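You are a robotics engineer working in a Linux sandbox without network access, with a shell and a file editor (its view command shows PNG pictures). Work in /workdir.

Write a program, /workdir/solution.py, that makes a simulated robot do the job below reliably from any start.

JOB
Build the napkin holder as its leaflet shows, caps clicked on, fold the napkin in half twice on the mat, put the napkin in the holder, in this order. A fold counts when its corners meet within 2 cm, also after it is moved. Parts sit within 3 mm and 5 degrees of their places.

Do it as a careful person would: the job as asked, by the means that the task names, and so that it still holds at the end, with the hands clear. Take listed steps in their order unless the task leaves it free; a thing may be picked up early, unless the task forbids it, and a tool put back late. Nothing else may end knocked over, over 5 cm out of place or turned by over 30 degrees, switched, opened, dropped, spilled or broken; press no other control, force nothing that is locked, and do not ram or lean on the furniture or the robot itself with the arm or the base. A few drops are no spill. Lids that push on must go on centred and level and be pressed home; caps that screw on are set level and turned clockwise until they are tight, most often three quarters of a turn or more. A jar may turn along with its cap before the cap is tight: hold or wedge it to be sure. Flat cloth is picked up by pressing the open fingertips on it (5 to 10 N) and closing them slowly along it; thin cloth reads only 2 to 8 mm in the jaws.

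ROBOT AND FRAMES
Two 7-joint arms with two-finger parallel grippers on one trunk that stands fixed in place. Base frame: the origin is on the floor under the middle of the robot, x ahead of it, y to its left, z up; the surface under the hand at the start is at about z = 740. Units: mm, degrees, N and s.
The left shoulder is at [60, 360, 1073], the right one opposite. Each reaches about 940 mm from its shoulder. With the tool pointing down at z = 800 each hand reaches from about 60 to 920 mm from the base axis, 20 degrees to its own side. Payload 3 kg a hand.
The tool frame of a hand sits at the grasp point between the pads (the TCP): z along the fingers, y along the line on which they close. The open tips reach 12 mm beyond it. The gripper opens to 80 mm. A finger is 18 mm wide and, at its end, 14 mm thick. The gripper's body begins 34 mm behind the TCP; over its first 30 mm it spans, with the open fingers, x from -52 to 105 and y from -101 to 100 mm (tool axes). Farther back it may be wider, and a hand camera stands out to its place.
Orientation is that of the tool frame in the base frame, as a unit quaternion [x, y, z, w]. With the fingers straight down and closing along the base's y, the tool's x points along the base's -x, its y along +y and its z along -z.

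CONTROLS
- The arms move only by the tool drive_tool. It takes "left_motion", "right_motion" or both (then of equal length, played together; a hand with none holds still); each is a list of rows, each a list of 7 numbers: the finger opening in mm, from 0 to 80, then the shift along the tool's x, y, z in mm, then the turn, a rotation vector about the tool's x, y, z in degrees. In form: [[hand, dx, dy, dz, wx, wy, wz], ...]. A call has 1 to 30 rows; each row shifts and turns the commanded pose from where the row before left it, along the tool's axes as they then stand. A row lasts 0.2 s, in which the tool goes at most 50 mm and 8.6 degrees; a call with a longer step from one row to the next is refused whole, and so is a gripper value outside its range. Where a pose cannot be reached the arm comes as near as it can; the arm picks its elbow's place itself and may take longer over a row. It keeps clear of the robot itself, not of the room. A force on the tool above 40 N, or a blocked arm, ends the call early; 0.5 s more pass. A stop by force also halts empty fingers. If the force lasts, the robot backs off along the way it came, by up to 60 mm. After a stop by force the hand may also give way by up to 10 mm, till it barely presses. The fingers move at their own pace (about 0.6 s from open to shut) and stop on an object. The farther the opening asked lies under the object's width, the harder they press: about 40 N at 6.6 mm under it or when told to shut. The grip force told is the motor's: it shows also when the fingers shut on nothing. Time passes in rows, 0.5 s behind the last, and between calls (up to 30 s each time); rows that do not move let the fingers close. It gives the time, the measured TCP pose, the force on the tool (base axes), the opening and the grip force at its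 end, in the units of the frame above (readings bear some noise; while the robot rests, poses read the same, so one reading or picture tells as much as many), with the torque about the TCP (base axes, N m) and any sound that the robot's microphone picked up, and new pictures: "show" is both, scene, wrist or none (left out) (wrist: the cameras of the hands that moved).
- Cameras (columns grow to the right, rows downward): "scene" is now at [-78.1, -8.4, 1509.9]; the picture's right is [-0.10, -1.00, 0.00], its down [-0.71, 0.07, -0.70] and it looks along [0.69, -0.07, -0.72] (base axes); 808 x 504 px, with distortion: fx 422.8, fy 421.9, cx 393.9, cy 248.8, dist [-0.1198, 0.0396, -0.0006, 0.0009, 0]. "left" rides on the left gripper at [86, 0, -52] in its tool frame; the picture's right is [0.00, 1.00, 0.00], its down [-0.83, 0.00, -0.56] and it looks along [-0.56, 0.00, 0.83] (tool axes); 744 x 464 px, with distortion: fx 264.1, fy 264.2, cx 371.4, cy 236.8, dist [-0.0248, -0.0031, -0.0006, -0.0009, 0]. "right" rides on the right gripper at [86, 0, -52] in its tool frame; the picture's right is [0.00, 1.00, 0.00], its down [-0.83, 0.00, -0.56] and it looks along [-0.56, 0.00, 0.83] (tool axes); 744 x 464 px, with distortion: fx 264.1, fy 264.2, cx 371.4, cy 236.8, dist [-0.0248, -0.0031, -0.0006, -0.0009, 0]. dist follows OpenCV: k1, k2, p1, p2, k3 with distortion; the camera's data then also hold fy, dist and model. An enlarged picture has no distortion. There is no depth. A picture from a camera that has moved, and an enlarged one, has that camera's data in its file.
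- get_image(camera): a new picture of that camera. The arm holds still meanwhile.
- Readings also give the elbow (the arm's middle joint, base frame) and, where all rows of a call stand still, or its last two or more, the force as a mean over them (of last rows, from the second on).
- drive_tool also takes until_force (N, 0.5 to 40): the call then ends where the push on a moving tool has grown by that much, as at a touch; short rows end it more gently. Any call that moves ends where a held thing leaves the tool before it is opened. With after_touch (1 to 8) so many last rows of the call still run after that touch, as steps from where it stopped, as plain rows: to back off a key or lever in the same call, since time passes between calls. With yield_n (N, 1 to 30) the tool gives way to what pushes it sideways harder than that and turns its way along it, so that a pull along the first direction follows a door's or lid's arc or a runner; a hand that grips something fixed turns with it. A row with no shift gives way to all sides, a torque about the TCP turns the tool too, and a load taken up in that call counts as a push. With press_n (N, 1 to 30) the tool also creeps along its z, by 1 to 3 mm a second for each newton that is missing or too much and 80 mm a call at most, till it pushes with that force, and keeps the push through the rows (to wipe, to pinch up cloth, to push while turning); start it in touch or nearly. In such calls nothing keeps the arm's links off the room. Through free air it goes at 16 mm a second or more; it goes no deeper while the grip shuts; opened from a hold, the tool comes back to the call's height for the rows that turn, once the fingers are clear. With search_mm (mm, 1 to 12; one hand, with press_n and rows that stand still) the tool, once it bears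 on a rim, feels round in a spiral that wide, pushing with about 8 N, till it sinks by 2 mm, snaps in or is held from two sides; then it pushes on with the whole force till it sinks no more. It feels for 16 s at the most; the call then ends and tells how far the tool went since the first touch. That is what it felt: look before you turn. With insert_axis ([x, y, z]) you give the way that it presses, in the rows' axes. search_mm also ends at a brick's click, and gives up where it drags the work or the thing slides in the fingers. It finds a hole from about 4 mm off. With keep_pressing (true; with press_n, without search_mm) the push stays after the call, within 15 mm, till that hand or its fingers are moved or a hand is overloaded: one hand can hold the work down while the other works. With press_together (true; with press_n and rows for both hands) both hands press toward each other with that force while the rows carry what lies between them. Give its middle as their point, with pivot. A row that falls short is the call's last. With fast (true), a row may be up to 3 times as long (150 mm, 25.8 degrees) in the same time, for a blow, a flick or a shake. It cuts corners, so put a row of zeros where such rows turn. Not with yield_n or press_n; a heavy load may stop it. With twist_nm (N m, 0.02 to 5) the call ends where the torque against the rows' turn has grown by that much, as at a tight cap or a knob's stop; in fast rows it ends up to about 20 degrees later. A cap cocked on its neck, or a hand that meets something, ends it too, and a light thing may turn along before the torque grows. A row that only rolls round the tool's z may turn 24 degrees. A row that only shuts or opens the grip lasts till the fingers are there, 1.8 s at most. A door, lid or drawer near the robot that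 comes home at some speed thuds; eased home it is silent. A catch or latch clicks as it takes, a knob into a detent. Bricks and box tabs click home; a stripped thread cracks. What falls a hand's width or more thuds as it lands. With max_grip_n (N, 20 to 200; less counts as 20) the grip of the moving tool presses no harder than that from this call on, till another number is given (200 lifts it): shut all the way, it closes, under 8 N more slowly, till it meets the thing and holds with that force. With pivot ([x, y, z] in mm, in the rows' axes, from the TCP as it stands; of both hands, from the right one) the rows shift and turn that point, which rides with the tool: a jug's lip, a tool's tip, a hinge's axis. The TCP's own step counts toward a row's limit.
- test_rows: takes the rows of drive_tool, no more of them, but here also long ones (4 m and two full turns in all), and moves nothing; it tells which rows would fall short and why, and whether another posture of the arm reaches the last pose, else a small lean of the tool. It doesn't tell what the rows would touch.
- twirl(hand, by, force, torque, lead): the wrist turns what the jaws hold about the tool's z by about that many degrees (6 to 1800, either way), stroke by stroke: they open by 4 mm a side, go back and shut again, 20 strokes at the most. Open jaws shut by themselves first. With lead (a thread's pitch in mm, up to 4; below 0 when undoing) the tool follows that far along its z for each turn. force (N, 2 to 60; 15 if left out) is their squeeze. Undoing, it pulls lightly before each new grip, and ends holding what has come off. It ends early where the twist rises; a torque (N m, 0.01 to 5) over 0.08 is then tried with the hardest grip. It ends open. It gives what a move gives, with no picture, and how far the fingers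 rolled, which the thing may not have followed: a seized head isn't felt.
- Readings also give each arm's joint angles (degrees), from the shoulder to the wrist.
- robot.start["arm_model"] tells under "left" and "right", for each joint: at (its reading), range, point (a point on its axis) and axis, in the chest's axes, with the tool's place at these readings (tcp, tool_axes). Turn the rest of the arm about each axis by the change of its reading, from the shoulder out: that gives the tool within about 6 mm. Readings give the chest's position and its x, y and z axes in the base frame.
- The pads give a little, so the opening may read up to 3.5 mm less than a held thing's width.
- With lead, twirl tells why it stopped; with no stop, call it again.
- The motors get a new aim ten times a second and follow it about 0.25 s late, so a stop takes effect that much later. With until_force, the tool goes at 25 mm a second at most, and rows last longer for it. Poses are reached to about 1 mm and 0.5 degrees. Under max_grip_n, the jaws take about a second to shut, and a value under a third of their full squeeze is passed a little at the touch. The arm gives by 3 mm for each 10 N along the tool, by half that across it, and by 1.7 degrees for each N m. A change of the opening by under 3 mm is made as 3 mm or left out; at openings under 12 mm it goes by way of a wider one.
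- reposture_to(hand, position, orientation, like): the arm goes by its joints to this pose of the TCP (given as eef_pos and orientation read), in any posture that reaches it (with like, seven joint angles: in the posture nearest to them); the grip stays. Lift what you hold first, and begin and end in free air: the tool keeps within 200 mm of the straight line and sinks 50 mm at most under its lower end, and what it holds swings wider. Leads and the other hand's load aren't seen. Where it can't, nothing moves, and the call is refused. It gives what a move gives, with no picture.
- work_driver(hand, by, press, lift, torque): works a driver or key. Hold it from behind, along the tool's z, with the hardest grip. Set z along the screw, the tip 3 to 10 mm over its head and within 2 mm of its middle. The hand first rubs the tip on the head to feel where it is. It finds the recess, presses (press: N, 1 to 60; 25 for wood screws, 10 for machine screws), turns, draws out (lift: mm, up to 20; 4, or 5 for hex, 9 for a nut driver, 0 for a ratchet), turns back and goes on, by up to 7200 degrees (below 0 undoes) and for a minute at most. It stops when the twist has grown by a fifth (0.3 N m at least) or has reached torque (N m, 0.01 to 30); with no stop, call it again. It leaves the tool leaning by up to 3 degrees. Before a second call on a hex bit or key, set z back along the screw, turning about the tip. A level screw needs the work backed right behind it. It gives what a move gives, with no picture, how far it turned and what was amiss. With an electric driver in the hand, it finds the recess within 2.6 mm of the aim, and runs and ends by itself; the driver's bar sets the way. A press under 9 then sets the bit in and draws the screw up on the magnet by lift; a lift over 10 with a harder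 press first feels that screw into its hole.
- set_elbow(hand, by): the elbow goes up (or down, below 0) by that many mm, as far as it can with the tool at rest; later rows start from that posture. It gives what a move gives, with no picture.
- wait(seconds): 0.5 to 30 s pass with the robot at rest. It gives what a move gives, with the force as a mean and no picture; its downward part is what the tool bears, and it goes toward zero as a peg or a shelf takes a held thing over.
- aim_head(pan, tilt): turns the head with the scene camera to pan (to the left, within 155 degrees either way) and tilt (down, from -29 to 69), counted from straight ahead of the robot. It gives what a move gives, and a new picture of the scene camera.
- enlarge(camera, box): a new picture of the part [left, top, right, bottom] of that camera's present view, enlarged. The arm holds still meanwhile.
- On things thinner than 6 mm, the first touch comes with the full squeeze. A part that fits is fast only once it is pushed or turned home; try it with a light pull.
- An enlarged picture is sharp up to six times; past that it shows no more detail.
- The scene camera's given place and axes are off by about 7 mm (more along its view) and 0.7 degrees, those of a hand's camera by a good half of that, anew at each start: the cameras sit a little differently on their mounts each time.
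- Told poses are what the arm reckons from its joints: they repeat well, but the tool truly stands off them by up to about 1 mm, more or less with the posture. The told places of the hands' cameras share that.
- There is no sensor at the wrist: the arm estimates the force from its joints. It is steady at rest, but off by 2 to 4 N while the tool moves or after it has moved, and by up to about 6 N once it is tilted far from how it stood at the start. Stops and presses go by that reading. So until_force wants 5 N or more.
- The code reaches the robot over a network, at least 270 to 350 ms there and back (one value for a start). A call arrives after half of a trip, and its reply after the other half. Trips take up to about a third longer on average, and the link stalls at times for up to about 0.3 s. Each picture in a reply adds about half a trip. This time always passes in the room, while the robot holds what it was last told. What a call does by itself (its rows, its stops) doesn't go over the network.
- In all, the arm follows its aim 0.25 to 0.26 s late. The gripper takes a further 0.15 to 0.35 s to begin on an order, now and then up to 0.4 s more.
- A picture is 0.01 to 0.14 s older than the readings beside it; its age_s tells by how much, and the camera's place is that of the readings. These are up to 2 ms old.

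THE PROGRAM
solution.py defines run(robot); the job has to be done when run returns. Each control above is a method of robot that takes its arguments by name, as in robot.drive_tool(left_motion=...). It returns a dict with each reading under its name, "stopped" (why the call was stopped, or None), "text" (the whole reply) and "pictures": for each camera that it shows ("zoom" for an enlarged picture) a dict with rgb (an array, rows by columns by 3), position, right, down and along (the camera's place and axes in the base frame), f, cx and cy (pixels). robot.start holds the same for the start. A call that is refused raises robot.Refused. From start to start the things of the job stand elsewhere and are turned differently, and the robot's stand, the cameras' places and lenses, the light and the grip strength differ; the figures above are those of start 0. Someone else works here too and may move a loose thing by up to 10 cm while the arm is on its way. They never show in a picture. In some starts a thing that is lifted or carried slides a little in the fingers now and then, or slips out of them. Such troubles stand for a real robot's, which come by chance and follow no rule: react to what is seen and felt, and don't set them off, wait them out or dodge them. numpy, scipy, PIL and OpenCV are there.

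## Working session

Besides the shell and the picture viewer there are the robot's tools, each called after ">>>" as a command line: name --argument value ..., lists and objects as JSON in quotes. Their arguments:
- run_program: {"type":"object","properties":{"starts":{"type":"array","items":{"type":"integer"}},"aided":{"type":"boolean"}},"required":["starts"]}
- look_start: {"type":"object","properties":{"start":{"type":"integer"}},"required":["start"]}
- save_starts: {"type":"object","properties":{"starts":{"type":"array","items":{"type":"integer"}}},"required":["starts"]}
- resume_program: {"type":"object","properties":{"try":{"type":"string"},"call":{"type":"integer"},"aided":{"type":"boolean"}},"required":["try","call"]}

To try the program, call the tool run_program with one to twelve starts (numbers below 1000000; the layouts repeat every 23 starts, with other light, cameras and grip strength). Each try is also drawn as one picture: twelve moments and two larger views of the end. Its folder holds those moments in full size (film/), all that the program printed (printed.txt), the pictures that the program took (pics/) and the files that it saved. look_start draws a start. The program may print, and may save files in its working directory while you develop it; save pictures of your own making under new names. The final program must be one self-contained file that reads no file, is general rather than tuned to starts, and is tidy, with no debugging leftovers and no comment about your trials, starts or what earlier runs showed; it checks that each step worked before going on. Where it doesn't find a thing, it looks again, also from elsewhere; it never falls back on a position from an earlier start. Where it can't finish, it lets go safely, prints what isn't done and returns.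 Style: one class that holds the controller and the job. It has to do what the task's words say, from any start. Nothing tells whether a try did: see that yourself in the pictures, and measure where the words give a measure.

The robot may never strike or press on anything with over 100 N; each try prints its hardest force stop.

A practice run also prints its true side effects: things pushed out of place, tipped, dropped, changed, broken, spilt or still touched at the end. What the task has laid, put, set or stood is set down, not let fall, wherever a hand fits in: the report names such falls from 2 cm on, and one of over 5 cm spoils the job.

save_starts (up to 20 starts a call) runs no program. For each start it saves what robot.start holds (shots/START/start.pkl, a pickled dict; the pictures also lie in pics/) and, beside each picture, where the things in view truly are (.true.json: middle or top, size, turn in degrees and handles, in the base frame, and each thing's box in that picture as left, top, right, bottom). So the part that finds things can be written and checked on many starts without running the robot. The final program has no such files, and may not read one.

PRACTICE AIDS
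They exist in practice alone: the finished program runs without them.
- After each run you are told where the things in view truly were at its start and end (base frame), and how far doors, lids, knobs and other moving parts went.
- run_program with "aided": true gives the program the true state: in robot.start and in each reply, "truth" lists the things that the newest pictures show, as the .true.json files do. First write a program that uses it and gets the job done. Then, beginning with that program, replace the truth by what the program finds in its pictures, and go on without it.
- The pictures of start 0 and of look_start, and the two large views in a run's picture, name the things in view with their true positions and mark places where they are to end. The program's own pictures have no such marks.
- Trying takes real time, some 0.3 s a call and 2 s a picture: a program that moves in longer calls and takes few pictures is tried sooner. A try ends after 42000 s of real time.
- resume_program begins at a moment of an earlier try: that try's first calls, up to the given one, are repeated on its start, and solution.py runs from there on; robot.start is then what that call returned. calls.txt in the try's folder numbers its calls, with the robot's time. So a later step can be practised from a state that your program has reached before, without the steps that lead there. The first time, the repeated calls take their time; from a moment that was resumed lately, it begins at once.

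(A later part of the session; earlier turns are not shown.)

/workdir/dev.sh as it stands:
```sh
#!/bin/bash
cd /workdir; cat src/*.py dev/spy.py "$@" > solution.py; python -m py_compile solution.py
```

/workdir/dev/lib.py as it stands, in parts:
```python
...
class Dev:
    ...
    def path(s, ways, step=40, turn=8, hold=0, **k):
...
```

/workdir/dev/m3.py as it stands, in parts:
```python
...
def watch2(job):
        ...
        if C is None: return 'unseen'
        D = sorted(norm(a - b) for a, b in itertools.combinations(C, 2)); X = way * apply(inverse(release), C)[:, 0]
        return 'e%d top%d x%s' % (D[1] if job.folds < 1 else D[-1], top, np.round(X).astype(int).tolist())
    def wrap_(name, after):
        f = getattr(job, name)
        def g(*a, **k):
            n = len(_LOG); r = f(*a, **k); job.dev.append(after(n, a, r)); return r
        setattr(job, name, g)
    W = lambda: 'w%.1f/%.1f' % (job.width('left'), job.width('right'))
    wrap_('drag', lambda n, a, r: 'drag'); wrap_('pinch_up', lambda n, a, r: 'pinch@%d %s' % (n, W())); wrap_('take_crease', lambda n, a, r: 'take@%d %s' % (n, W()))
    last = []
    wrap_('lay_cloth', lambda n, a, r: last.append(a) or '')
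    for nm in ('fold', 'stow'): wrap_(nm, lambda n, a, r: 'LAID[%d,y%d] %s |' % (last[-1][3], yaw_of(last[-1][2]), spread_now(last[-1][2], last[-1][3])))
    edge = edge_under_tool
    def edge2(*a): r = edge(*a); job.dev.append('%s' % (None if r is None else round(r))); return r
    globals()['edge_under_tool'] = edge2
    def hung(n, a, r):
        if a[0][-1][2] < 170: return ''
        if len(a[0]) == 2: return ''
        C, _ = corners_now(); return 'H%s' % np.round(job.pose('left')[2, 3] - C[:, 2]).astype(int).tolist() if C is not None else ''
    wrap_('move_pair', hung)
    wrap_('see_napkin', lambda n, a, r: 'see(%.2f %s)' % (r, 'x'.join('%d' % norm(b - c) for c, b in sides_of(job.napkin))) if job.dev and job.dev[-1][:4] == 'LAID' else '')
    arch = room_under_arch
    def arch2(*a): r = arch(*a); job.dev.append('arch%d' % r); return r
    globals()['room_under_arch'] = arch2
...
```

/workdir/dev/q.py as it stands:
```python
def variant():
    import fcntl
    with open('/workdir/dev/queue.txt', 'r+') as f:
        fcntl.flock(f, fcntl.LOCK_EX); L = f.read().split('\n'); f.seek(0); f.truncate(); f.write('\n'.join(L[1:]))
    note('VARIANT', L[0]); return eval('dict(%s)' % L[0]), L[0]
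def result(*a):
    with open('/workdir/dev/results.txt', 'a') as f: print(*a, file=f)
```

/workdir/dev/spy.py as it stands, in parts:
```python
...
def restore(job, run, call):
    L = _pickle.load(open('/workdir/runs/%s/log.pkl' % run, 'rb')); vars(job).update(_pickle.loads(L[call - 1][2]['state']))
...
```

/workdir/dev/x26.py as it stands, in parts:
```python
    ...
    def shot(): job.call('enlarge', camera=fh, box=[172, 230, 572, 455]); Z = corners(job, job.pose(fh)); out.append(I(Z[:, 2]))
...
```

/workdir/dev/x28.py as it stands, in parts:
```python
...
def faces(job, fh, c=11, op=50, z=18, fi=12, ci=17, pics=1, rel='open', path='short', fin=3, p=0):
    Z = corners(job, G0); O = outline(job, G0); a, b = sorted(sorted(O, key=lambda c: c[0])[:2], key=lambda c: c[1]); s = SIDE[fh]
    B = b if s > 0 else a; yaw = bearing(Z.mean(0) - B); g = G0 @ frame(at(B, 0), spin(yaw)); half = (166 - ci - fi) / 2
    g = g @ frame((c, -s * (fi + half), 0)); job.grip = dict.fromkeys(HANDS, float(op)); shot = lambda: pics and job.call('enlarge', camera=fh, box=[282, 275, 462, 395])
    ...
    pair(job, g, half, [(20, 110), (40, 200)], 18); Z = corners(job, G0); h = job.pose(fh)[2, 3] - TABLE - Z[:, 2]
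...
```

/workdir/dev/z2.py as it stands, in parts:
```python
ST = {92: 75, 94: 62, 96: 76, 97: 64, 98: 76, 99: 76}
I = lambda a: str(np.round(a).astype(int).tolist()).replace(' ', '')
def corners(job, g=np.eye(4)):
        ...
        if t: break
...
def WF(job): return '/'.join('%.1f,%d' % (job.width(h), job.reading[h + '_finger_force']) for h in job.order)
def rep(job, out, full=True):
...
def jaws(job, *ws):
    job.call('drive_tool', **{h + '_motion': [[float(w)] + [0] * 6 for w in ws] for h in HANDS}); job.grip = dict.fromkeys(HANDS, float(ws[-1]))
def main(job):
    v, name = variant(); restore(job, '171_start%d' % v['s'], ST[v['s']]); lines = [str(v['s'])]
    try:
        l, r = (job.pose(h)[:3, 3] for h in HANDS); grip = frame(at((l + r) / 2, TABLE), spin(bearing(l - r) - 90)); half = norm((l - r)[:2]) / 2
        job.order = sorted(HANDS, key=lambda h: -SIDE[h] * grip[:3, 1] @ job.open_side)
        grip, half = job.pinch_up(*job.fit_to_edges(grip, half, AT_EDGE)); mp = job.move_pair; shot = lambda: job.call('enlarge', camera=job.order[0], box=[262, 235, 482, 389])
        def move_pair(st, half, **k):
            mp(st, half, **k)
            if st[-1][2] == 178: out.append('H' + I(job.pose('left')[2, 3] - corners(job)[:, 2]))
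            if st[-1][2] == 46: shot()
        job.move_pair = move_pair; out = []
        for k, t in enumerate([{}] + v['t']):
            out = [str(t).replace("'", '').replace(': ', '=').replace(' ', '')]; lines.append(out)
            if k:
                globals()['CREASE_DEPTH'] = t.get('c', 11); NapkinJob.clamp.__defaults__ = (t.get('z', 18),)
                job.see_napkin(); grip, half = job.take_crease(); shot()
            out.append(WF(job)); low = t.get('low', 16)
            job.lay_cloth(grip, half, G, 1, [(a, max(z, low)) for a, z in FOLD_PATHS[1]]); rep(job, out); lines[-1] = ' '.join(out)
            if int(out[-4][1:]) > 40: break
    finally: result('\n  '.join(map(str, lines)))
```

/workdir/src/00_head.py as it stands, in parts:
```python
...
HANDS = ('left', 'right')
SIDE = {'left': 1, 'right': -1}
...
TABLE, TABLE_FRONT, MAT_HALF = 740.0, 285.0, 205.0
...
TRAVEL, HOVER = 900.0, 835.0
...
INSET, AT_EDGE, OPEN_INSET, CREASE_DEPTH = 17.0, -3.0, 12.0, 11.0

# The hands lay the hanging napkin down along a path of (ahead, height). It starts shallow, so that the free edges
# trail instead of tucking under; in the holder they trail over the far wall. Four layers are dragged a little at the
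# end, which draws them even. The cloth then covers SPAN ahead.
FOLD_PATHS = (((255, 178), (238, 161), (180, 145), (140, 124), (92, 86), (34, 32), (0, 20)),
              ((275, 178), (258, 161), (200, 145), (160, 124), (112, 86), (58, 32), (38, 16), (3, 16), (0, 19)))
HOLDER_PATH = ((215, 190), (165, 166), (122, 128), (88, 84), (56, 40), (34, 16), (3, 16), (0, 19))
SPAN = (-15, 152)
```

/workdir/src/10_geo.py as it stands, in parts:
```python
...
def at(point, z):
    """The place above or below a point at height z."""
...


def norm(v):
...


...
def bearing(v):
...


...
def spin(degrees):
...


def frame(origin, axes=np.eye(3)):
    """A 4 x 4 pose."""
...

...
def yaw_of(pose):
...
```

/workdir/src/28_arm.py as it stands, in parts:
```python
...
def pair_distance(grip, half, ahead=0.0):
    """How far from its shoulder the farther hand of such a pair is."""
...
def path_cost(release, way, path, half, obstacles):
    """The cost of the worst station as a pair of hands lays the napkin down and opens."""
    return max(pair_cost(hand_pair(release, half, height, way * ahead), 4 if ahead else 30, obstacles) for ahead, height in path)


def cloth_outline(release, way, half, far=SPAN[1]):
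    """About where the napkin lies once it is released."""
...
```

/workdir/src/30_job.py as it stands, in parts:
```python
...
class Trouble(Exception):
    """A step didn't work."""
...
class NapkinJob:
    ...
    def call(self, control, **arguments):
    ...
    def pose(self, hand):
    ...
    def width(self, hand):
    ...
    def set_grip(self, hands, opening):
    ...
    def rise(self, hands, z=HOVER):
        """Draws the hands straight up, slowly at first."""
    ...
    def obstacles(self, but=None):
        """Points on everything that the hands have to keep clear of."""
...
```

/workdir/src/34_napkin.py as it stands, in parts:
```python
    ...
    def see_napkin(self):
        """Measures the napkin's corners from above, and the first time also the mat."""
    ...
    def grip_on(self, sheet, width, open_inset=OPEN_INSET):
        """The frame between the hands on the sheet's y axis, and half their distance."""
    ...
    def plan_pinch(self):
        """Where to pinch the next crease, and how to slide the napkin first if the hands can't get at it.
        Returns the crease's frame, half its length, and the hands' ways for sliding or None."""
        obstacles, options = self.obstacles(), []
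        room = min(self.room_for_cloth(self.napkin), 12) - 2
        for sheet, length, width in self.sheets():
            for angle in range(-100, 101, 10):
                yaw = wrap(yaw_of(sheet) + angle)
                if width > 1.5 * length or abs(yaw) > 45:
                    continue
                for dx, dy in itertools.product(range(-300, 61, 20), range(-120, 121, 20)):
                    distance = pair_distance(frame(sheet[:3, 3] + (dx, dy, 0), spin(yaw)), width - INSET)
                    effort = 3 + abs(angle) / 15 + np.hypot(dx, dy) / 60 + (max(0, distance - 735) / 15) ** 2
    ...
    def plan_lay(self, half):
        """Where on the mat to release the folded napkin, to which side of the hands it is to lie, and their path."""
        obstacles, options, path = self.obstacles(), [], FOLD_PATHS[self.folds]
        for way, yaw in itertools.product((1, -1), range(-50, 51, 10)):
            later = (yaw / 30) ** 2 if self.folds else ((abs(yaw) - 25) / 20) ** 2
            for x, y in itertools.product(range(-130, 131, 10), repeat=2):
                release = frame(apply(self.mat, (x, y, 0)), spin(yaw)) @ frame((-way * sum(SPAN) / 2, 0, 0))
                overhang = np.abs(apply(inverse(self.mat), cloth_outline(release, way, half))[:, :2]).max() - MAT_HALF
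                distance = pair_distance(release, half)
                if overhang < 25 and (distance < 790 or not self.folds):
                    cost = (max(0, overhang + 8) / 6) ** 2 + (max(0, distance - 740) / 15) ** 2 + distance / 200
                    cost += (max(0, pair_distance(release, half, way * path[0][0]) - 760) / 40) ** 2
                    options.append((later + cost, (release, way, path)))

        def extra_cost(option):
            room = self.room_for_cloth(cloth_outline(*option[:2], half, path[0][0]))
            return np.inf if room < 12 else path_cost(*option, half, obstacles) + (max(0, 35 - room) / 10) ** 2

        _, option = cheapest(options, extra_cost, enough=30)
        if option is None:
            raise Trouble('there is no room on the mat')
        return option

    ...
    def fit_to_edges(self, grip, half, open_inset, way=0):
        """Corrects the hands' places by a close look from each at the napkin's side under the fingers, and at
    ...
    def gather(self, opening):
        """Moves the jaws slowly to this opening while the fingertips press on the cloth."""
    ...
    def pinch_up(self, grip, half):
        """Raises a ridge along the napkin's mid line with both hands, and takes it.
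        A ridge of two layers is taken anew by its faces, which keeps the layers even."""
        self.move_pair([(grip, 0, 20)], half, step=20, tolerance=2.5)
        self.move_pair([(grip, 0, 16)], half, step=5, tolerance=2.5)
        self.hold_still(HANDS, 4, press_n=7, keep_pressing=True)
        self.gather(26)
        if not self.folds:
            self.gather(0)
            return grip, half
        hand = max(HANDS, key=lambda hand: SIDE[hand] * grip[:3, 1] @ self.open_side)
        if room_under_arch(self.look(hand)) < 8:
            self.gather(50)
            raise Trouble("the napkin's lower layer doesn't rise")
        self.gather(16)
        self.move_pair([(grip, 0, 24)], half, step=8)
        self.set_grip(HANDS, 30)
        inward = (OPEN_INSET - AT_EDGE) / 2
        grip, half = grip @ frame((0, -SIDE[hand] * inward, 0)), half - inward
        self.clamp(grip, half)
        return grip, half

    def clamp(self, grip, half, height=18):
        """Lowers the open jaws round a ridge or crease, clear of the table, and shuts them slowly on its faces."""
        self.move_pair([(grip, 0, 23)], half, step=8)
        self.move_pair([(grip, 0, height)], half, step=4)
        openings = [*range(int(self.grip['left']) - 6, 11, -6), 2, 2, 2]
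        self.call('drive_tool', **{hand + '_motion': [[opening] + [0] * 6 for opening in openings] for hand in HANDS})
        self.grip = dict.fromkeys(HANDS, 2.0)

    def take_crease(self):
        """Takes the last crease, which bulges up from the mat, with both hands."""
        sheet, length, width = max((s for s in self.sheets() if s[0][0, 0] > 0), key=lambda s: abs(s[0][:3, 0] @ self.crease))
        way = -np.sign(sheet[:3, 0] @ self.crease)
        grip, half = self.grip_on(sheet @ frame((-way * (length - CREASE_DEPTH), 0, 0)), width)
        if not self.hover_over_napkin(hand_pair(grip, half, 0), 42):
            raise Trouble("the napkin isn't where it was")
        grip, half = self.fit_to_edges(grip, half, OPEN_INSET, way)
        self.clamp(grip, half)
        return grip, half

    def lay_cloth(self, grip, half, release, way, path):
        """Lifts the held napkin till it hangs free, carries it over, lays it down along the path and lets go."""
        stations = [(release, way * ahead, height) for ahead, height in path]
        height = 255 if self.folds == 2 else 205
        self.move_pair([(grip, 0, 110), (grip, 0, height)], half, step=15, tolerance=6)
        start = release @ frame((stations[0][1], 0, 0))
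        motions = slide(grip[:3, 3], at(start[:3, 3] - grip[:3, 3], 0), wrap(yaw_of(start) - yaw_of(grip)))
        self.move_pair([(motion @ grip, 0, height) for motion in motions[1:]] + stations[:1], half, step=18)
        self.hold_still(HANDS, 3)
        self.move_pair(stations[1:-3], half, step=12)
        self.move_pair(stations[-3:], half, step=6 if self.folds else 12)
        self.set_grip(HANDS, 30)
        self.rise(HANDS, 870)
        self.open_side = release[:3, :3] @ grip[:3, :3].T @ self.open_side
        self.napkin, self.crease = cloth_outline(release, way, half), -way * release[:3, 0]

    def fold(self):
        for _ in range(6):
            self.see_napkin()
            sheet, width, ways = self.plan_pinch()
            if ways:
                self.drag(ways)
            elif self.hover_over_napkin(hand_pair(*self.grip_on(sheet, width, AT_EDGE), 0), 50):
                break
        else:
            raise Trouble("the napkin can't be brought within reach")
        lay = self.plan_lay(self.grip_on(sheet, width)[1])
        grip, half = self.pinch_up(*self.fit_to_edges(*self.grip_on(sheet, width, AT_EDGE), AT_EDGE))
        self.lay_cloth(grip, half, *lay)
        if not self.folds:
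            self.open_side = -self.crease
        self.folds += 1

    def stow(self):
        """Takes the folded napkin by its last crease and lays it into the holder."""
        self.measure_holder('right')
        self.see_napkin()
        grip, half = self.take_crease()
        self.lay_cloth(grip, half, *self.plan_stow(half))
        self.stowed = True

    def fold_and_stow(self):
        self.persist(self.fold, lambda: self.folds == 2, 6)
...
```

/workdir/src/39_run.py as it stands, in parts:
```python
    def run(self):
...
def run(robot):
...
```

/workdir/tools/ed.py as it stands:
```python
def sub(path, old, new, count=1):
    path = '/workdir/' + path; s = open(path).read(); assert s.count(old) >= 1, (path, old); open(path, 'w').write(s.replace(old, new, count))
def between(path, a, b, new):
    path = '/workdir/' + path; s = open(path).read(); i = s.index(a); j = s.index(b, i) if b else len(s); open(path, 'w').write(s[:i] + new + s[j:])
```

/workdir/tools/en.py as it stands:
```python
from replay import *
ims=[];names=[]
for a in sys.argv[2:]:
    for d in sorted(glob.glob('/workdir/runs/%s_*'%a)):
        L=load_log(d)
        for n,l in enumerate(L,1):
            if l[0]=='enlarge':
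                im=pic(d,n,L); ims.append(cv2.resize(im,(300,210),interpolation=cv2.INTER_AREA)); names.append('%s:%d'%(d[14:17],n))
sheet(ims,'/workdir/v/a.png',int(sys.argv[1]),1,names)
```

>>> resume_program --try "runs/171_start94" --call 62 --aided true

```text
start 94: the program ran to its end; ended at 284 s after 62 calls; force stops 0; side effects: none; picture: runs/179_start94/film.png
truly, at the start (base frame, mm): holder middle [652.0, -169.0, 768.0], turned -93.0 degrees; snowflake panel middle [558.0, -382.0, 764.0], turned 32.0 degrees; lettered panel middle [577.0, -412.0, 764.0], turned 32.0 degrees; snowflake panel middle [596.0, -442.0, 764.0], turned 32.0 degrees; lettered panel middle [616.0, -473.0, 764.0], turned 32.0 degrees; snow cap middle [818.0, -60.0, 750.0], turned 67.0 degrees; snow cap middle [816.0, -185.0, 750.0], turned -79.0 degrees; snow cap middle [755.0, -360.0, 750.0], turned 159.0 degrees; snow cap middle [797.0, -477.0, 750.0], turned 21.0 degrees; napkin middle [695.0, 201.0, 741.0], its own corners [[529.0, 369.0, 741.0], [525.0, 36.0, 741.0], [861.0, 38.0, 741.0], [864.0, 357.0, 741.0]], 98% lying open; mat top [710.0, 160.0, 740.0], turned 90.0 degrees; holder top [652.0, -169.0, 748.0], turned 87.0 degrees; panel rest middle [587.0, -427.0, 748.0], turned -58.0 degrees; long snowflake arm middle [585.0, -572.0, 746.0], turned -3.0 degrees; long snowflake arm middle [585.0, -638.0, 746.0], turned 1.0 degrees; long snowflake arm middle [735.0, -572.0, 746.0], turned 3.0 degrees
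truly, at the end (base frame, mm): holder middle [652.0, -169.0, 768.0], turned -93.0 degrees; snowflake panel middle [558.0, -382.0, 764.0], turned 32.0 degrees; lettered panel middle [577.0, -412.0, 764.0], turned 32.0 degrees; snowflake panel middle [596.0, -442.0, 764.0], turned 32.0 degrees; lettered panel middle [616.0, -473.0, 764.0], turned 32.0 degrees; snow cap middle [755.0, -360.0, 750.0], turned 159.0 degrees; napkin middle [582.0, 159.0, 744.0], its own corners [[671.0, 227.0, 743.0], [667.0, 231.0, 741.0], [670.0, 230.0, 741.0], [671.0, 220.0, 742.0]], 25% lying open; mat top [710.0, 160.0, 740.0], turned 90.0 degrees; holder top [652.0, -169.0, 748.0], turned 87.0 degrees; star ornament pack middle [550.0, 660.0, 778.0], turned -90.0 degrees; snowflake ornament pack middle [650.0, 660.0, 778.0], turned -84.0 degrees
Traceback (most recent call last):
  File "solution.py", line 1680, in run
    (main if 'main' in globals() else NapkinJob.run)(job)
    ~~~~~~~~~~~~~~~~~~~~~~~~~~~~~~~~~~~~~~~~~~~~~~~~^^^^^
  File "solution.py", line 1726, in main
    job.see_napkin(); grip, half = job.take_crease(); shot()
                                   ~~~~~~~~~~~~~~~^^
  File "solution.py", line 1582, in take_crease
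    grip, half = self.fit_to_edges(grip, half, OPEN_INSET, way)
                 ~~~~~~~~~~~~~~~~~^^^^^^^^^^^^^^^^^^^^^^^^^^^^^
  File "solution.py", line 1528, in fit_to_edges
    raise Trouble("the napkin's edge isn't where it was")
<run_path>.Trouble: the napkin's edge isn't where it was

calls 62 time 282
```

>>> resume_program --try "runs/171_start96" --call 76 --aided true

```text
start 96: the program ran to its end; ended at 387 s after 96 calls; force stops 0; side effects: none; picture: runs/180_start96/film.png
truly, at the start (base frame, mm): holder middle [528.0, -69.0, 768.0], turned -97.0 degrees; snowflake panel middle [598.0, -237.0, 764.0], turned -1.0 degrees; lettered panel middle [597.0, -273.0, 764.0], turned -1.0 degrees; snowflake panel middle [597.0, -309.0, 764.0], turned -1.0 degrees; lettered panel middle [596.0, -345.0, 764.0], turned -1.0 degrees; snow cap middle [792.0, 12.0, 750.0], turned 35.0 degrees; snow cap middle [771.0, -329.0, 750.0], turned -46.0 degrees; snow cap middle [730.0, 7.0, 750.0], turned 44.0 degrees; snow cap middle [717.0, -163.0, 750.0], turned -54.0 degrees; napkin middle [737.0, 259.0, 741.0], its own corners [[557.0, 412.0, 741.0], [582.0, 80.0, 741.0], [917.0, 112.0, 741.0], [892.0, 430.0, 741.0]], 97% lying open; mat top [710.0, 260.0, 740.0], turned 90.0 degrees; holder top [528.0, -69.0, 748.0], turned 83.0 degrees; panel rest middle [597.0, -291.0, 748.0], turned -91.0 degrees; long snowflake arm middle [585.0, -472.0, 746.0], turned -3.0 degrees; long snowflake arm middle [585.0, -538.0, 746.0], turned 1.0 degrees; long snowflake arm middle [735.0, -472.0, 746.0], turned 3.0 degrees
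truly, at the end (base frame, mm): holder middle [528.0, -69.0, 768.0], turned -97.0 degrees; snowflake panel middle [598.0, -237.0, 764.0], turned -1.0 degrees; lettered panel middle [597.0, -273.0, 764.0], turned -1.0 degrees; snowflake panel middle [597.0, -309.0, 764.0], turned -1.0 degrees; lettered panel middle [596.0, -345.0, 764.0], turned -1.0 degrees; snow cap middle [792.0, 12.0, 750.0], turned 35.0 degrees; snow cap middle [771.0, -329.0, 750.0], turned -46.0 degrees; snow cap middle [730.0, 7.0, 750.0], turned 44.0 degrees; snow cap middle [717.0, -163.0, 750.0], turned -54.0 degrees; napkin middle [590.0, 171.0, 742.0], its own corners [[671.0, 252.0, 742.0], [664.0, 252.0, 741.0], [670.0, 251.0, 741.0], [672.0, 245.0, 742.0]], 27% lying open; mat top [710.0, 260.0, 740.0], turned 90.0 degrees; holder top [528.0, -69.0, 748.0], turned 83.0 degrees; panel rest middle [597.0, -291.0, 748.0], turned -91.0 degrees
calls 96 time 386
```

```bash
cd /workdir && cat dev/results.txt; cd tools; python en.py 6 177 178 179 180
```

```text
97
  {} 4.6,11/2.3,2 H[165,165,168,165] e17 t20 [155,140,150,150] [-4,6,2,-4]
  {} 4.6,12/9.6,28 H[163,170,171,168] e18 t23 [152,145,152,152] [-6,7,9,-9]
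  {} 4.1,13/3.5,6 H[165,174,176,172] e23 t23 [154,150,154,154] [-10,11,11,-12]
  {low=32} 2.3,0/3.5,12 H[178,178,178,178] e29 t25 [173,165,189,178] [11,-11,-10,11]
99
  {} 3.9,15/2.3,41 H[166,166,169,166] e17 t21 [153,136,147,149] [3,3,-4,-3]
  {} 4.3,19/2.3,38 H[165,169,170,166] e10 t15 [154,144,150,150] [0,2,0,-4]
  {} 4.3,19/2.3,39 H[164,169,169,166] e6 t15 [153,149,151,150] [2,-2,1,-2]
  {low=32} 4.3,16/2.3,41 H[166,170,170,167] e7 t16 [151,145,147,148] [2,-1,1,-1]
94
  {} 4.5,11/2.1,2 H[166,167,169,167] e18 t20 [154,138,148,149] [-3,7,2,-6]
  {} 4.9,12/10.8,27 H[165,171,172,169] e11 t28 [151,147,150,151] [0,4,3,-7]
  ['{}']
96
  {} 4.4,11/3.6,5 H[166,166,168,166] e13 t16 [154,141,149,149] [0,4,-2,-2]
  {} 4.6,12/3.7,7 H[166,171,172,169] e7 t14 [153,146,152,151] [2,1,-1,-3]
  {} 4.4,10/3.4,13 H[169,173,175,172] e6 t14 [155,149,154,153] [2,2,0,-3]
  {low=32} 4.2,10/3.7,8 H[170,174,177,173] e10 t15 [151,144,150,152] [2,2,1,-5]
```

View /workdir/v/a.png

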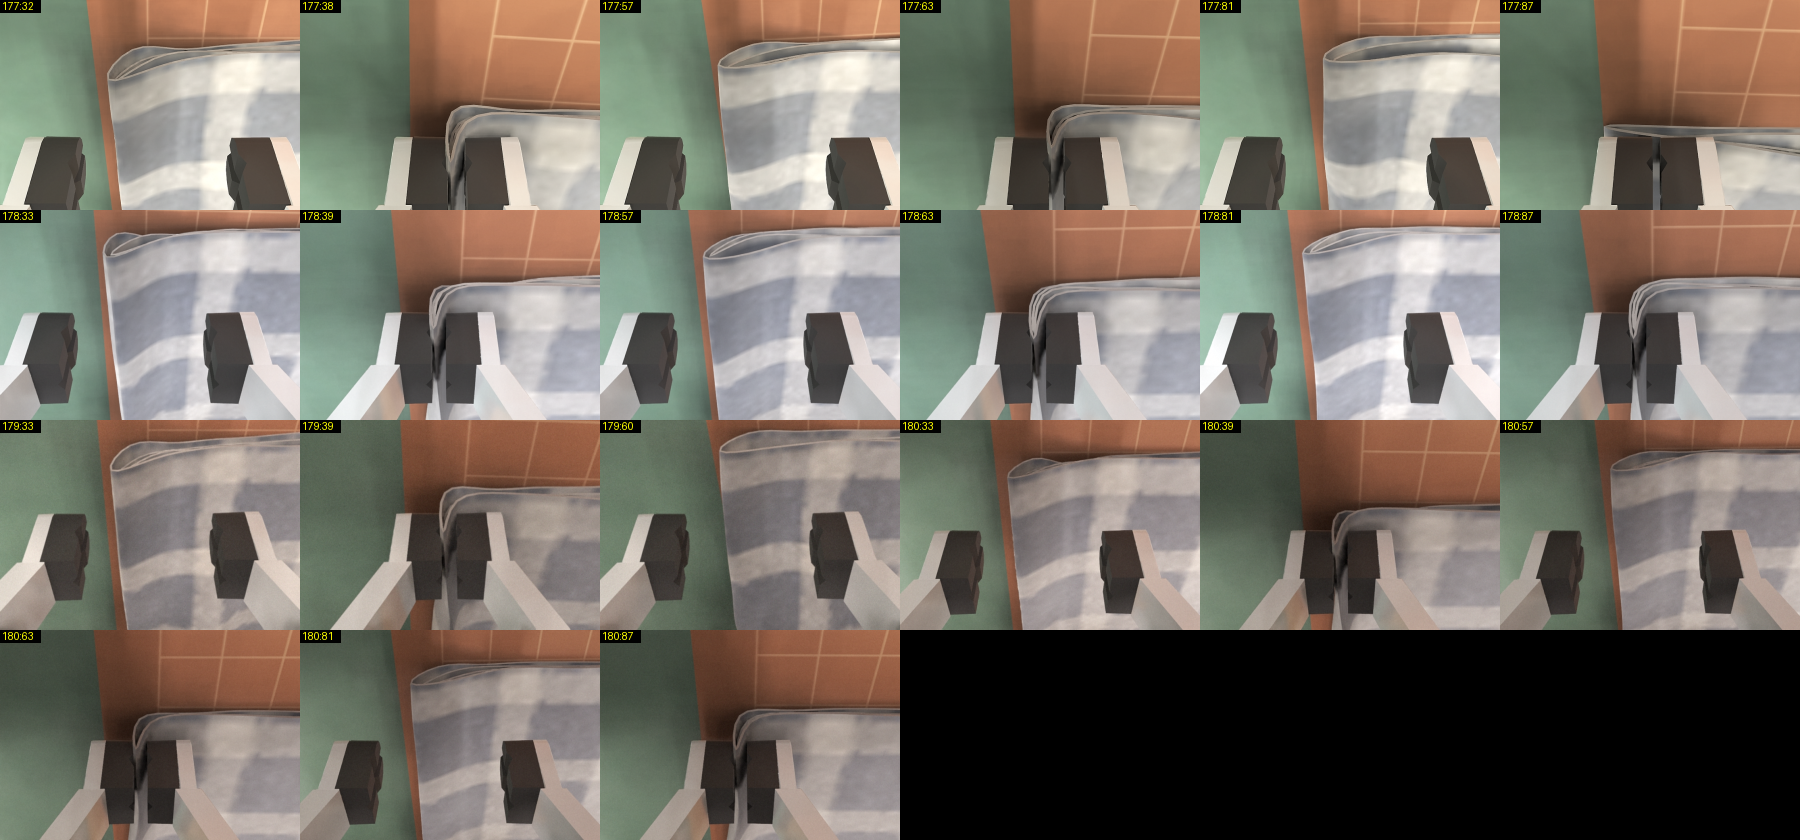

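```bash
cd /workdir/tools && python - <<'EOF'
from ed import *
between('dev/z2.py', "def main(job)", None, '''def main(job):
    v, name = variant(); restore(job, '171_start%d' % v['s'], ST[v['s']]); lines = [name.replace('dict', '')]
    try:
        l, r = (job.pose(h)[:3, 3] for h in HANDS); grip = frame(at((l + r) / 2, TABLE), spin(bearing(l - r) - 90)); half = norm((l - r)[:2]) / 2
        job.order = sorted(HANDS, key=lambda h: -SIDE[h] * grip[:3, 1] @ job.open_side); shot = lambda: job.call('enlarge', camera=job.order[1], box=[262, 225, 482, 379])
        globals()['INSET'] = v.get('ci', 17); d = (17 - INSET) / 2; grip = grip @ frame((0, SIDE[job.order[1]] * d, 0)); half += d
        mp = job.move_pair; out = []; rise = job.rise; clamp = job.clamp
        def move_pair(st, half, **k):
            mp(st, half, **k); job.dev = half
            if st[-1][2] == 178: out.append('H' + I(job.pose('left')[2, 3] - corners(job)[:, 2]))
            if st[-1][2] == 23: shot()
        def rise2(hands, z=HOVER):
            if t.get('sw'): mp([(G, 0, t['sw']), (G, -35, t['sw'])], job.dev, step=5)
            rise(hands, z)
        job.move_pair = move_pair; job.rise = rise2
        grip, half = job.pinch_up(*job.fit_to_edges(grip, half, AT_EDGE))
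        for k, t in enumerate(v['t']):
            out = []; lines.append(out)
            if k:
                globals()['CREASE_DEPTH'] = t.get('c', 11); NapkinJob.clamp.__defaults__ = (t.get('z', 18),); globals()['INSET'] = t.get('ci', INSET)
                job.see_napkin(); grip, half = job.take_crease()
            shot(); out.append(WF(job)); low = t.get('low', 16)
            job.lay_cloth(grip, half, G, 1, [(a, max(z, low)) for a, z in FOLD_PATHS[1 if k else v.get('path', 0)]]); rep(job, out); lines[-1] = ' '.join(out)
            if int(out[-4][1:]) > 40: break
    finally: result('\\n  '.join(map(str, lines)))
''')
EOF
cd ..; ./dev.sh dev/q.py dev/z2.py; : > dev/results.txt; cat > dev/queue.txt <<'EOF'
s=97,t=[dict(sw=23),{}]
s=97,ci=8,t=[dict(sw=23),{}]
s=94,ci=8,t=[dict(sw=23),{}]
s=99,ci=8,t=[dict(sw=23),{}]
EOF
```

```text
(no output)
```

>>> resume_program --try "runs/171_start97" --call 64 --aided true

```text
start 97: the program ran to its end; ended at 256 s after 52 calls; force stops 0; side effects: none; picture: runs/181_start97/film.png
truly, at the start (base frame, mm): holder middle [647.0, -97.0, 768.0], turned -84.0 degrees; snowflake panel middle [649.0, -290.0, 764.0], turned -9.0 degrees; lettered panel middle [643.0, -326.0, 764.0], turned -9.0 degrees; snowflake panel middle [638.0, -361.0, 764.0], turned -9.0 degrees; lettered panel middle [632.0, -397.0, 764.0], turned -9.0 degrees; snow cap middle [814.0, -24.0, 750.0], turned -109.0 degrees; snow cap middle [816.0, 42.0, 750.0], turned -106.0 degrees; snow cap middle [813.0, -125.0, 750.0], turned -93.0 degrees; snow cap middle [798.0, -356.0, 750.0], turned 149.0 degrees; napkin middle [652.0, 278.0, 741.0], its own corners [[496.0, 456.0, 741.0], [472.0, 123.0, 741.0], [808.0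, 105.0, 741.0], [831.0, 424.0, 741.0]], 98% lying open; mat top [710.0, 260.0, 740.0], turned 90.0 degrees; holder top [647.0, -97.0, 748.0], turned 96.0 degrees; panel rest middle [640.0, -344.0, 748.0], turned -99.0 degrees; long snowflake arm middle [585.0, -472.0, 746.0], turned -3.0 degrees; long snowflake arm middle [735.0, -472.0, 746.0], turned 3.0 degrees; long snowflake arm middle [585.0, -538.0, 746.0], turned 1.0 degrees
truly, at the end (base frame, mm): holder middle [647.0, -97.0, 768.0], turned -84.0 degrees; snowflake panel middle [649.0, -290.0, 764.0], turned -9.0 degrees; lettered panel middle [643.0, -326.0, 764.0], turned -9.0 degrees; snowflake panel middle [638.0, -361.0, 764.0], turned -9.0 degrees; lettered panel middle [632.0, -397.0, 764.0], turned -9.0 degrees; snow cap middle [814.0, -24.0, 750.0], turned -109.0 degrees; snow cap middle [816.0, 42.0, 750.0], turned -106.0 degrees; snow cap middle [813.0, -125.0, 750.0], turned -93.0 degrees; snow cap middle [798.0, -356.0, 750.0], turned 149.0 degrees; napkin middle [592.0, 171.0, 742.0], its own corners [[674.0, 252.0, 743.0], [666.0, 252.0, 741.0], [672.0, 250.0, 741.0], [671.0, 246.0, 742.0]], 26% lying open; mat top [710.0, 260.0, 740.0], turned 90.0 degrees; holder top [647.0, -97.0, 748.0], turned 96.0 degrees
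calls 52 time 256
```

>>> resume_program --try "runs/171_start97" --call 64 --aided true

```text
start 97: the program ran to its end; ended at 258 s after 52 calls; force stops 0; side effects: none; picture: runs/182_start97/film.png
truly, at the start (base frame, mm): holder middle [647.0, -97.0, 768.0], turned -84.0 degrees; snowflake panel middle [649.0, -290.0, 764.0], turned -9.0 degrees; lettered panel middle [643.0, -326.0, 764.0], turned -9.0 degrees; snowflake panel middle [638.0, -361.0, 764.0], turned -9.0 degrees; lettered panel middle [632.0, -397.0, 764.0], turned -9.0 degrees; snow cap middle [814.0, -24.0, 750.0], turned -109.0 degrees; snow cap middle [816.0, 42.0, 750.0], turned -106.0 degrees; snow cap middle [813.0, -125.0, 750.0], turned -93.0 degrees; snow cap middle [798.0, -356.0, 750.0], turned 149.0 degrees; napkin middle [652.0, 278.0, 741.0], its own corners [[496.0, 456.0, 741.0], [472.0, 123.0, 741.0], [808.0, 105.0, 741.0], [831.0, 424.0, 741.0]], 98% lying open; mat top [710.0, 260.0, 740.0], turned 90.0 degrees; holder top [647.0, -97.0, 748.0], turned 96.0 degrees; panel rest middle [640.0, -344.0, 748.0], turned -99.0 degrees; long snowflake arm middle [585.0, -472.0, 746.0], turned -3.0 degrees; long snowflake arm middle [735.0, -472.0, 746.0], turned 3.0 degrees; long snowflake arm middle [585.0, -538.0, 746.0], turned 1.0 degrees
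truly, at the end (base frame, mm): holder middle [647.0, -97.0, 768.0], turned -84.0 degrees; snowflake panel middle [649.0, -290.0, 764.0], turned -9.0 degrees; lettered panel middle [643.0, -326.0, 764.0], turned -9.0 degrees; snowflake panel middle [638.0, -361.0, 764.0], turned -9.0 degrees; lettered panel middle [632.0, -397.0, 764.0], turned -9.0 degrees; snow cap middle [814.0, -24.0, 750.0], turned -109.0 degrees; snow cap middle [816.0, 42.0, 750.0], turned -106.0 degrees; snow cap middle [813.0, -125.0, 750.0], turned -93.0 degrees; snow cap middle [798.0, -356.0, 750.0], turned 149.0 degrees; napkin middle [593.0, 176.0, 742.0], its own corners [[676.0, 255.0, 743.0], [669.0, 257.0, 741.0], [674.0, 256.0, 741.0], [673.0, 252.0, 742.0]], 25% lying open; mat top [710.0, 260.0, 740.0], turned 90.0 degrees; holder top [647.0, -97.0, 748.0], turned 96.0 degrees
calls 52 time 257
```

>>> resume_program --try "runs/171_start94" --call 62 --aided true

```text
start 94: the program ran to its end; ended at 256 s after 52 calls; force stops 0; side effects: none; picture: runs/183_start94/film.png
truly, at the start (base frame, mm): holder middle [652.0, -169.0, 768.0], turned -93.0 degrees; snowflake panel middle [558.0, -382.0, 764.0], turned 32.0 degrees; lettered panel middle [577.0, -412.0, 764.0], turned 32.0 degrees; snowflake panel middle [596.0, -442.0, 764.0], turned 32.0 degrees; lettered panel middle [616.0, -473.0, 764.0], turned 32.0 degrees; snow cap middle [818.0, -60.0, 750.0], turned 67.0 degrees; snow cap middle [816.0, -185.0, 750.0], turned -79.0 degrees; snow cap middle [755.0, -360.0, 750.0], turned 159.0 degrees; snow cap middle [797.0, -477.0, 750.0], turned 21.0 degrees; napkin middle [695.0, 201.0, 741.0], its own corners [[529.0, 369.0,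 741.0], [525.0, 36.0, 741.0], [861.0, 38.0, 741.0], [864.0, 357.0, 741.0]], 98% lying open; mat top [710.0, 160.0, 740.0], turned 90.0 degrees; holder top [652.0, -169.0, 748.0], turned 87.0 degrees; panel rest middle [587.0, -427.0, 748.0], turned -58.0 degrees; long snowflake arm middle [585.0, -572.0, 746.0], turned -3.0 degrees; long snowflake arm middle [585.0, -638.0, 746.0], turned 1.0 degrees; long snowflake arm middle [735.0, -572.0, 746.0], turned 3.0 degrees
truly, at the end (base frame, mm): holder middle [652.0, -169.0, 768.0], turned -93.0 degrees; snowflake panel middle [558.0, -382.0, 764.0], turned 32.0 degrees; lettered panel middle [577.0, -412.0, 764.0], turned 32.0 degrees; snowflake panel middle [596.0, -442.0, 764.0], turned 32.0 degrees; lettered panel middle [616.0, -473.0, 764.0], turned 32.0 degrees; snow cap middle [818.0, -60.0, 750.0], turned 67.0 degrees; snow cap middle [816.0, -185.0, 750.0], turned -79.0 degrees; snow cap middle [755.0, -360.0, 750.0], turned 159.0 degrees; snow cap middle [797.0, -477.0, 750.0], turned 21.0 degrees; napkin middle [592.0, 178.0, 742.0], its own corners [[673.0, 260.0, 743.0], [666.0, 258.0, 741.0], [672.0, 257.0, 741.0], [671.0, 256.0, 742.0]], 26% lying open; mat top [710.0, 160.0, 740.0], turned 90.0 degrees; holder top [652.0, -169.0, 748.0], turned 87.0 degrees; star ornament pack middle [550.0, 660.0, 778.0], turned -90.0 degrees; snowflake ornament pack middle [650.0, 660.0, 778.0], turned -84.0 degrees
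calls 52 time 255
```

>>> resume_program --try "runs/171_start99" --call 76 --aided true

```text
start 99: the program ran to its end; ended at 298 s after 54 calls; force stops 0; side effects: none; picture: runs/184_start99/film.png
truly, at the start (base frame, mm): holder middle [559.0, -68.0, 768.0], turned -177.0 degrees; snowflake panel middle [578.0, -290.0, 764.0], turned -8.0 degrees; lettered panel middle [573.0, -326.0, 764.0], turned -8.0 degrees; snowflake panel middle [568.0, -362.0, 764.0], turned -8.0 degrees; lettered panel middle [563.0, -397.0, 764.0], turned -8.0 degrees; snow cap middle [795.0, -30.0, 750.0], turned -82.0 degrees; snow cap middle [732.0, -6.0, 750.0], turned 103.0 degrees; snow cap middle [762.0, 37.0, 750.0], turned -117.0 degrees; snow cap middle [811.0, 38.0, 750.0], turned -51.0 degrees; napkin middle [687.0, 306.0, 741.0], its own corners [[485.0, 430.0, 741.0], [561.0, 105.0, 741.0], [887.0, 188.0, 741.0], [814.0, 498.0, 741.0]], 98% lying open; mat top [710.0, 260.0, 740.0], turned 90.0 degrees; holder top [559.0, -68.0, 748.0], turned 3.0 degrees; panel rest middle [571.0, -344.0, 748.0], turned -98.0 degrees; long snowflake arm middle [585.0, -472.0, 746.0], turned -3.0 degrees
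truly, at the end (base frame, mm): holder middle [559.0, -68.0, 768.0], turned -177.0 degrees; snowflake panel middle [578.0, -290.0, 764.0], turned -8.0 degrees; lettered panel middle [573.0, -326.0, 764.0], turned -8.0 degrees; snowflake panel middle [568.0, -362.0, 764.0], turned -8.0 degrees; lettered panel middle [563.0, -397.0, 764.0], turned -8.0 degrees; snow cap middle [795.0, -30.0, 750.0], turned -82.0 degrees; snow cap middle [732.0, -6.0, 750.0], turned 103.0 degrees; snow cap middle [762.0, 37.0, 750.0], turned -117.0 degrees; snow cap middle [811.0, 38.0, 750.0], turned -51.0 degrees; napkin middle [592.0, 178.0, 742.0], its own corners [[674.0, 259.0, 743.0], [667.0, 257.0, 741.0], [674.0, 256.0, 741.0], [672.0, 255.0, 742.0]], 26% lying open; mat top [710.0, 260.0, 740.0], turned 90.0 degrees; holder top [559.0, -68.0, 748.0], turned 3.0 degrees
calls 54 time 298
```

```bash
cd /workdir && cat dev/results.txt; cd tools; python en.py 4 181 182 183 184
```

```text
s=97,t=[(sw=23),{}]
  4.6,12/4.1,9 H[164,165,168,165] e12 t15 [151,139,147,148] [1,4,-1,-4]
  4.6,14/2.6,37 H[167,170,173,170] e8 t14 [154,146,152,151] [2,2,0,-4]
s=97,ci=8,t=[(sw=23),{}]
  4.6,12/2.0,3 H[165,166,169,166] e11 t19 [147,136,146,147] [0,3,-3,-1]
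  3.8,12/2.9,4 H[171,174,177,174] e7 t14 [156,149,154,153] [0,2,1,-3]
s=94,ci=8,t=[(sw=23),{}]
  4.5,10/2.8,3 H[166,167,169,166] e15 t16 [152,137,149,150] [2,3,-3,-3]
  4.5,11/3.1,5 H[168,173,175,171] e7 t14 [153,146,152,151] [2,0,-1,-2]
s=99,ci=8,t=[(sw=23),{}]
  3.9,16/2.3,41 H[166,166,170,166] e14 t16 [146,134,144,146] [2,4,-2,-4]
  3.1,42/2.0,42 H[168,172,173,169] e7 t14 [154,147,154,152] [2,0,-1,-2]
```

View /workdir/v/a.png

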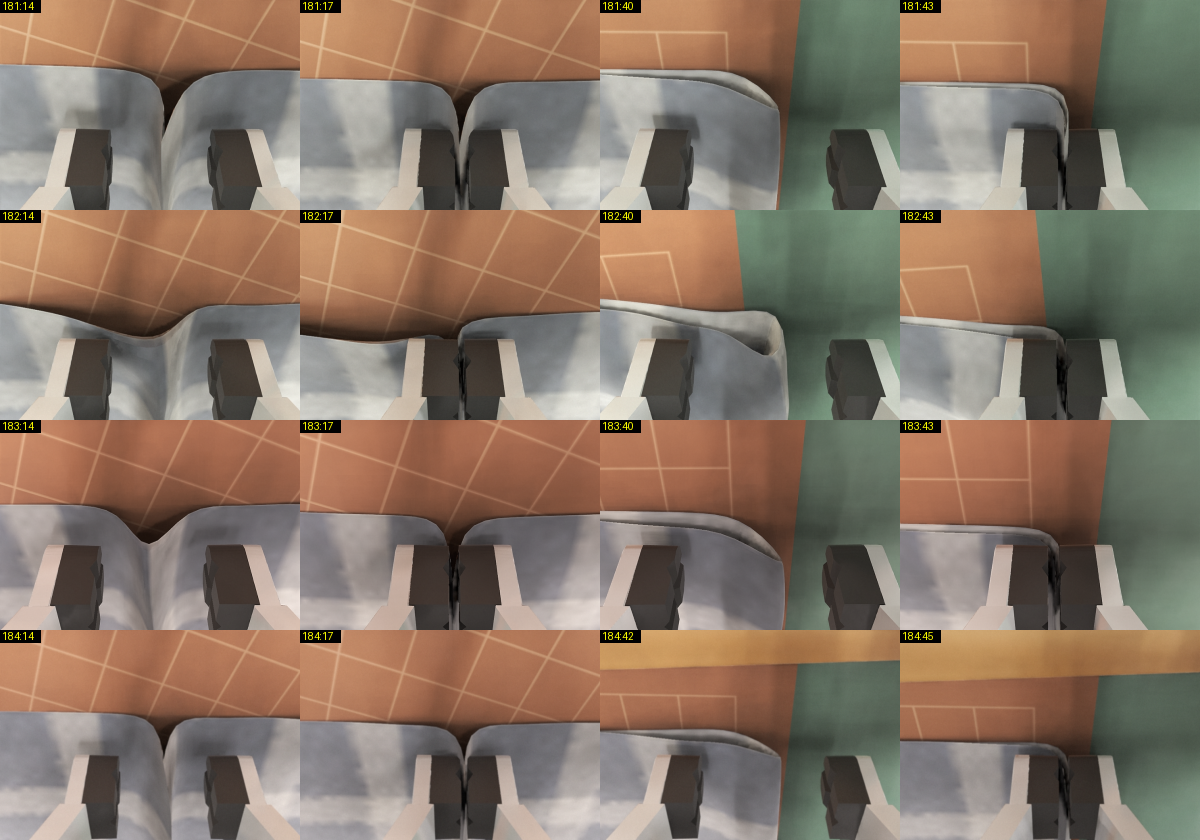

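```bash
cd /workdir/tools && python - <<'EOF'
from ed import *
between('src/00_head.py', "# The hands lay the hanging", None, '''# The hands lay the hanging napkin down along a path of (ahead, height). It starts shallow, so that the free edges
# trail instead of tucking under; in the holder they trail over the far wall. The cloth then covers SPAN ahead.
# Four layers are drawn even: on the mat by a sweep of the open fingers, in the holder by a low drag at the end.
MAT_PATH = ((255, 178), (238, 161), (180, 145), (140, 124), (92, 86), (34, 32), (0, 20))
HOLDER_PATH = ((215, 190), (165, 166), (122, 128), (88, 84), (56, 40), (34, 16), (3, 16), (0, 19))
SPAN, SWEEP = (-15, 152), ((0, 22.5), (-35, 22.5))
''')
sub('src/28_arm.py', "4 if ahead else 30", "4 if ahead > 0 else 30")
p = 'src/34_napkin.py'
sub(p, "        obstacles, options, path = self.obstacles(), [], FOLD_PATHS[self.folds]\n", "        obstacles, options = self.obstacles(), []\n")
sub(p, '''"""Where on the mat to release the folded napkin, to which side of the hands it is to lie, and their path."""''', '''"""Where on the mat to release the folded napkin, and to which side of the hands it is to lie."""''')
sub(p, "distance = pair_distance(release, half)\n                if overhang", "distance = pair_distance(release, half, way * SWEEP[-1][0] / 2 * self.folds)\n                if overhang")
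sub(p, "way * path[0][0]) - 760) / 40) ** 2\n                    options.append((later + cost, (release, way, path)))", "way * MAT_PATH[0][0]) - 760) / 40) ** 2\n                    options.append((later + cost, (release, way)))")
sub(p, '''cloth_outline(*option[:2], half, path[0][0]))
            return np.inf if room < 12 else path_cost(*option, half, obstacles) + (max(0, 35 - room) / 10) ** 2
''', '''cloth_outline(*option, half, MAT_PATH[0][0]))
            if room < 12:
                return np.inf
            return path_cost(*option, MAT_PATH + SWEEP * self.folds, half, obstacles) + (max(0, 35 - room) / 10) ** 2
''')
sub(p, '''            self.gather(0)
            return grip, half
''', '''            self.gather(0)
            if min(map(self.width, HANDS)) < 1:
                self.gather(50)
                raise Trouble("the jaws don't hold the napkin")
            return grip, half
''')
between(p, "    def clamp(", "    def take_crease(", '''    def clamp(self, grip, half):
        """Lowers the open jaws round a ridge or crease, clear of the table, and shuts them slowly on its faces."""
        wide = int(self.grip['left'])
        for height in (18, 16.5):
            self.move_pair([(grip, 0, 23)], half, step=8)
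            self.move_pair([(grip, 0, height)], half, step=4)
            rows = [[opening] + [0] * 6 for opening in (*range(wide - 6, 11, -6), 2, 2, 2)]
            self.call('drive_tool', left_motion=rows, right_motion=rows)
            self.grip = dict.fromkeys(HANDS, 2.0)
            if self.holds_cloth():
                return
            self.move_pair([(grip, 0, 21)], half, step=4)
            self.set_grip(HANDS, wide)
        raise Trouble("the jaws don't hold all the layers")

    def holds_cloth(self):
        return all(self.reading[hand + '_finger_force'] > 1.2 and 1 < self.width(hand) < 7 for hand in HANDS)

''')
sub(p, "lays it down along the path and lets go.", "lays it down along the path and opens the jaws.")
sub(p, '''        self.move_pair(stations[1:-3], half, step=12)
        self.move_pair(stations[-3:], half, step=6 if self.folds else 12)
        self.set_grip(HANDS, 30)
        self.rise(HANDS, 870)
''', '''        self.move_pair(stations[1:6], half, step=12)
        self.move_pair(stations[6:], half, step=6)
        self.set_grip(HANDS, 30)
''')
sub(p, '''        lay = self.plan_lay(self.grip_on(sheet, width)[1])
''', '''        release, way = self.plan_lay(self.grip_on(sheet, width)[1])
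''')
sub(p, '''        self.lay_cloth(grip, half, *lay)
        if not self.folds:
            self.open_side = -self.crease
        self.folds += 1
''', '''        self.lay_cloth(grip, half, release, way, MAT_PATH)
        self.folds += 1
        if self.folds == 1:
            self.open_side = -self.crease
        else:
            self.move_pair([(release, way * ahead, height) for ahead, height in SWEEP], half, step=5)
        self.rise(HANDS, 870)
''')
sub(p, "        self.stowed = True\n", "        self.stowed = True\n        self.rise(HANDS, 870)\n")

p = 'dev/m3.py'
sub(p, '''    edge = edge_under_tool
    def edge2(*a): r = edge(*a); job.dev.append('%s' % (None if r is None else round(r))); return r
    globals()['edge_under_tool'] = edge2
''', '''    edge = edge_offset
    def edge2(*a): r = edge(*a); job.dev.append('%s' % (None if r is None else round(r)) if r is None or abs(r) > 5 else ''); return r
    globals()['edge_offset'] = edge2
''')
sub(p, "'w%.1f/%.1f' % (job.width('left'), job.width('right'))", "'/'.join('%.1f,%d' % (job.width(h), job.reading[h + '_finger_force']) for h in HANDS)")
sub(p, "        if len(a[0]) == 2: return ''\n", "        if len(a[0]) == 2 or not job.folds: return ''\n")
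sub(p, "% (last[-1][3], yaw_of(last[-1][2]), spread_now", "% (last[-1][3], yaw_of(last[-1][2]), 'z%d ' % last[-1][4][-1][1] + spread_now")
s = open('/workdir/dev/m3.py').read()
open('/workdir/dev/m5.py', 'w').write(s[:s.index('def main')] + '''def main(job):
    watch2(job); del job.obstacles; b = job.build
    def build(): b(); job.dev.append('BUILT@%d' % len(_LOG))
    job.build = build
    try: job.run()
    finally: open('summary.txt', 'w').write(' '.join(x for x in job.dev if x).replace(', ', ','))
''')
EOF
cd ..; ./dev.sh dev/m5.py
```

```text
(no output)
```

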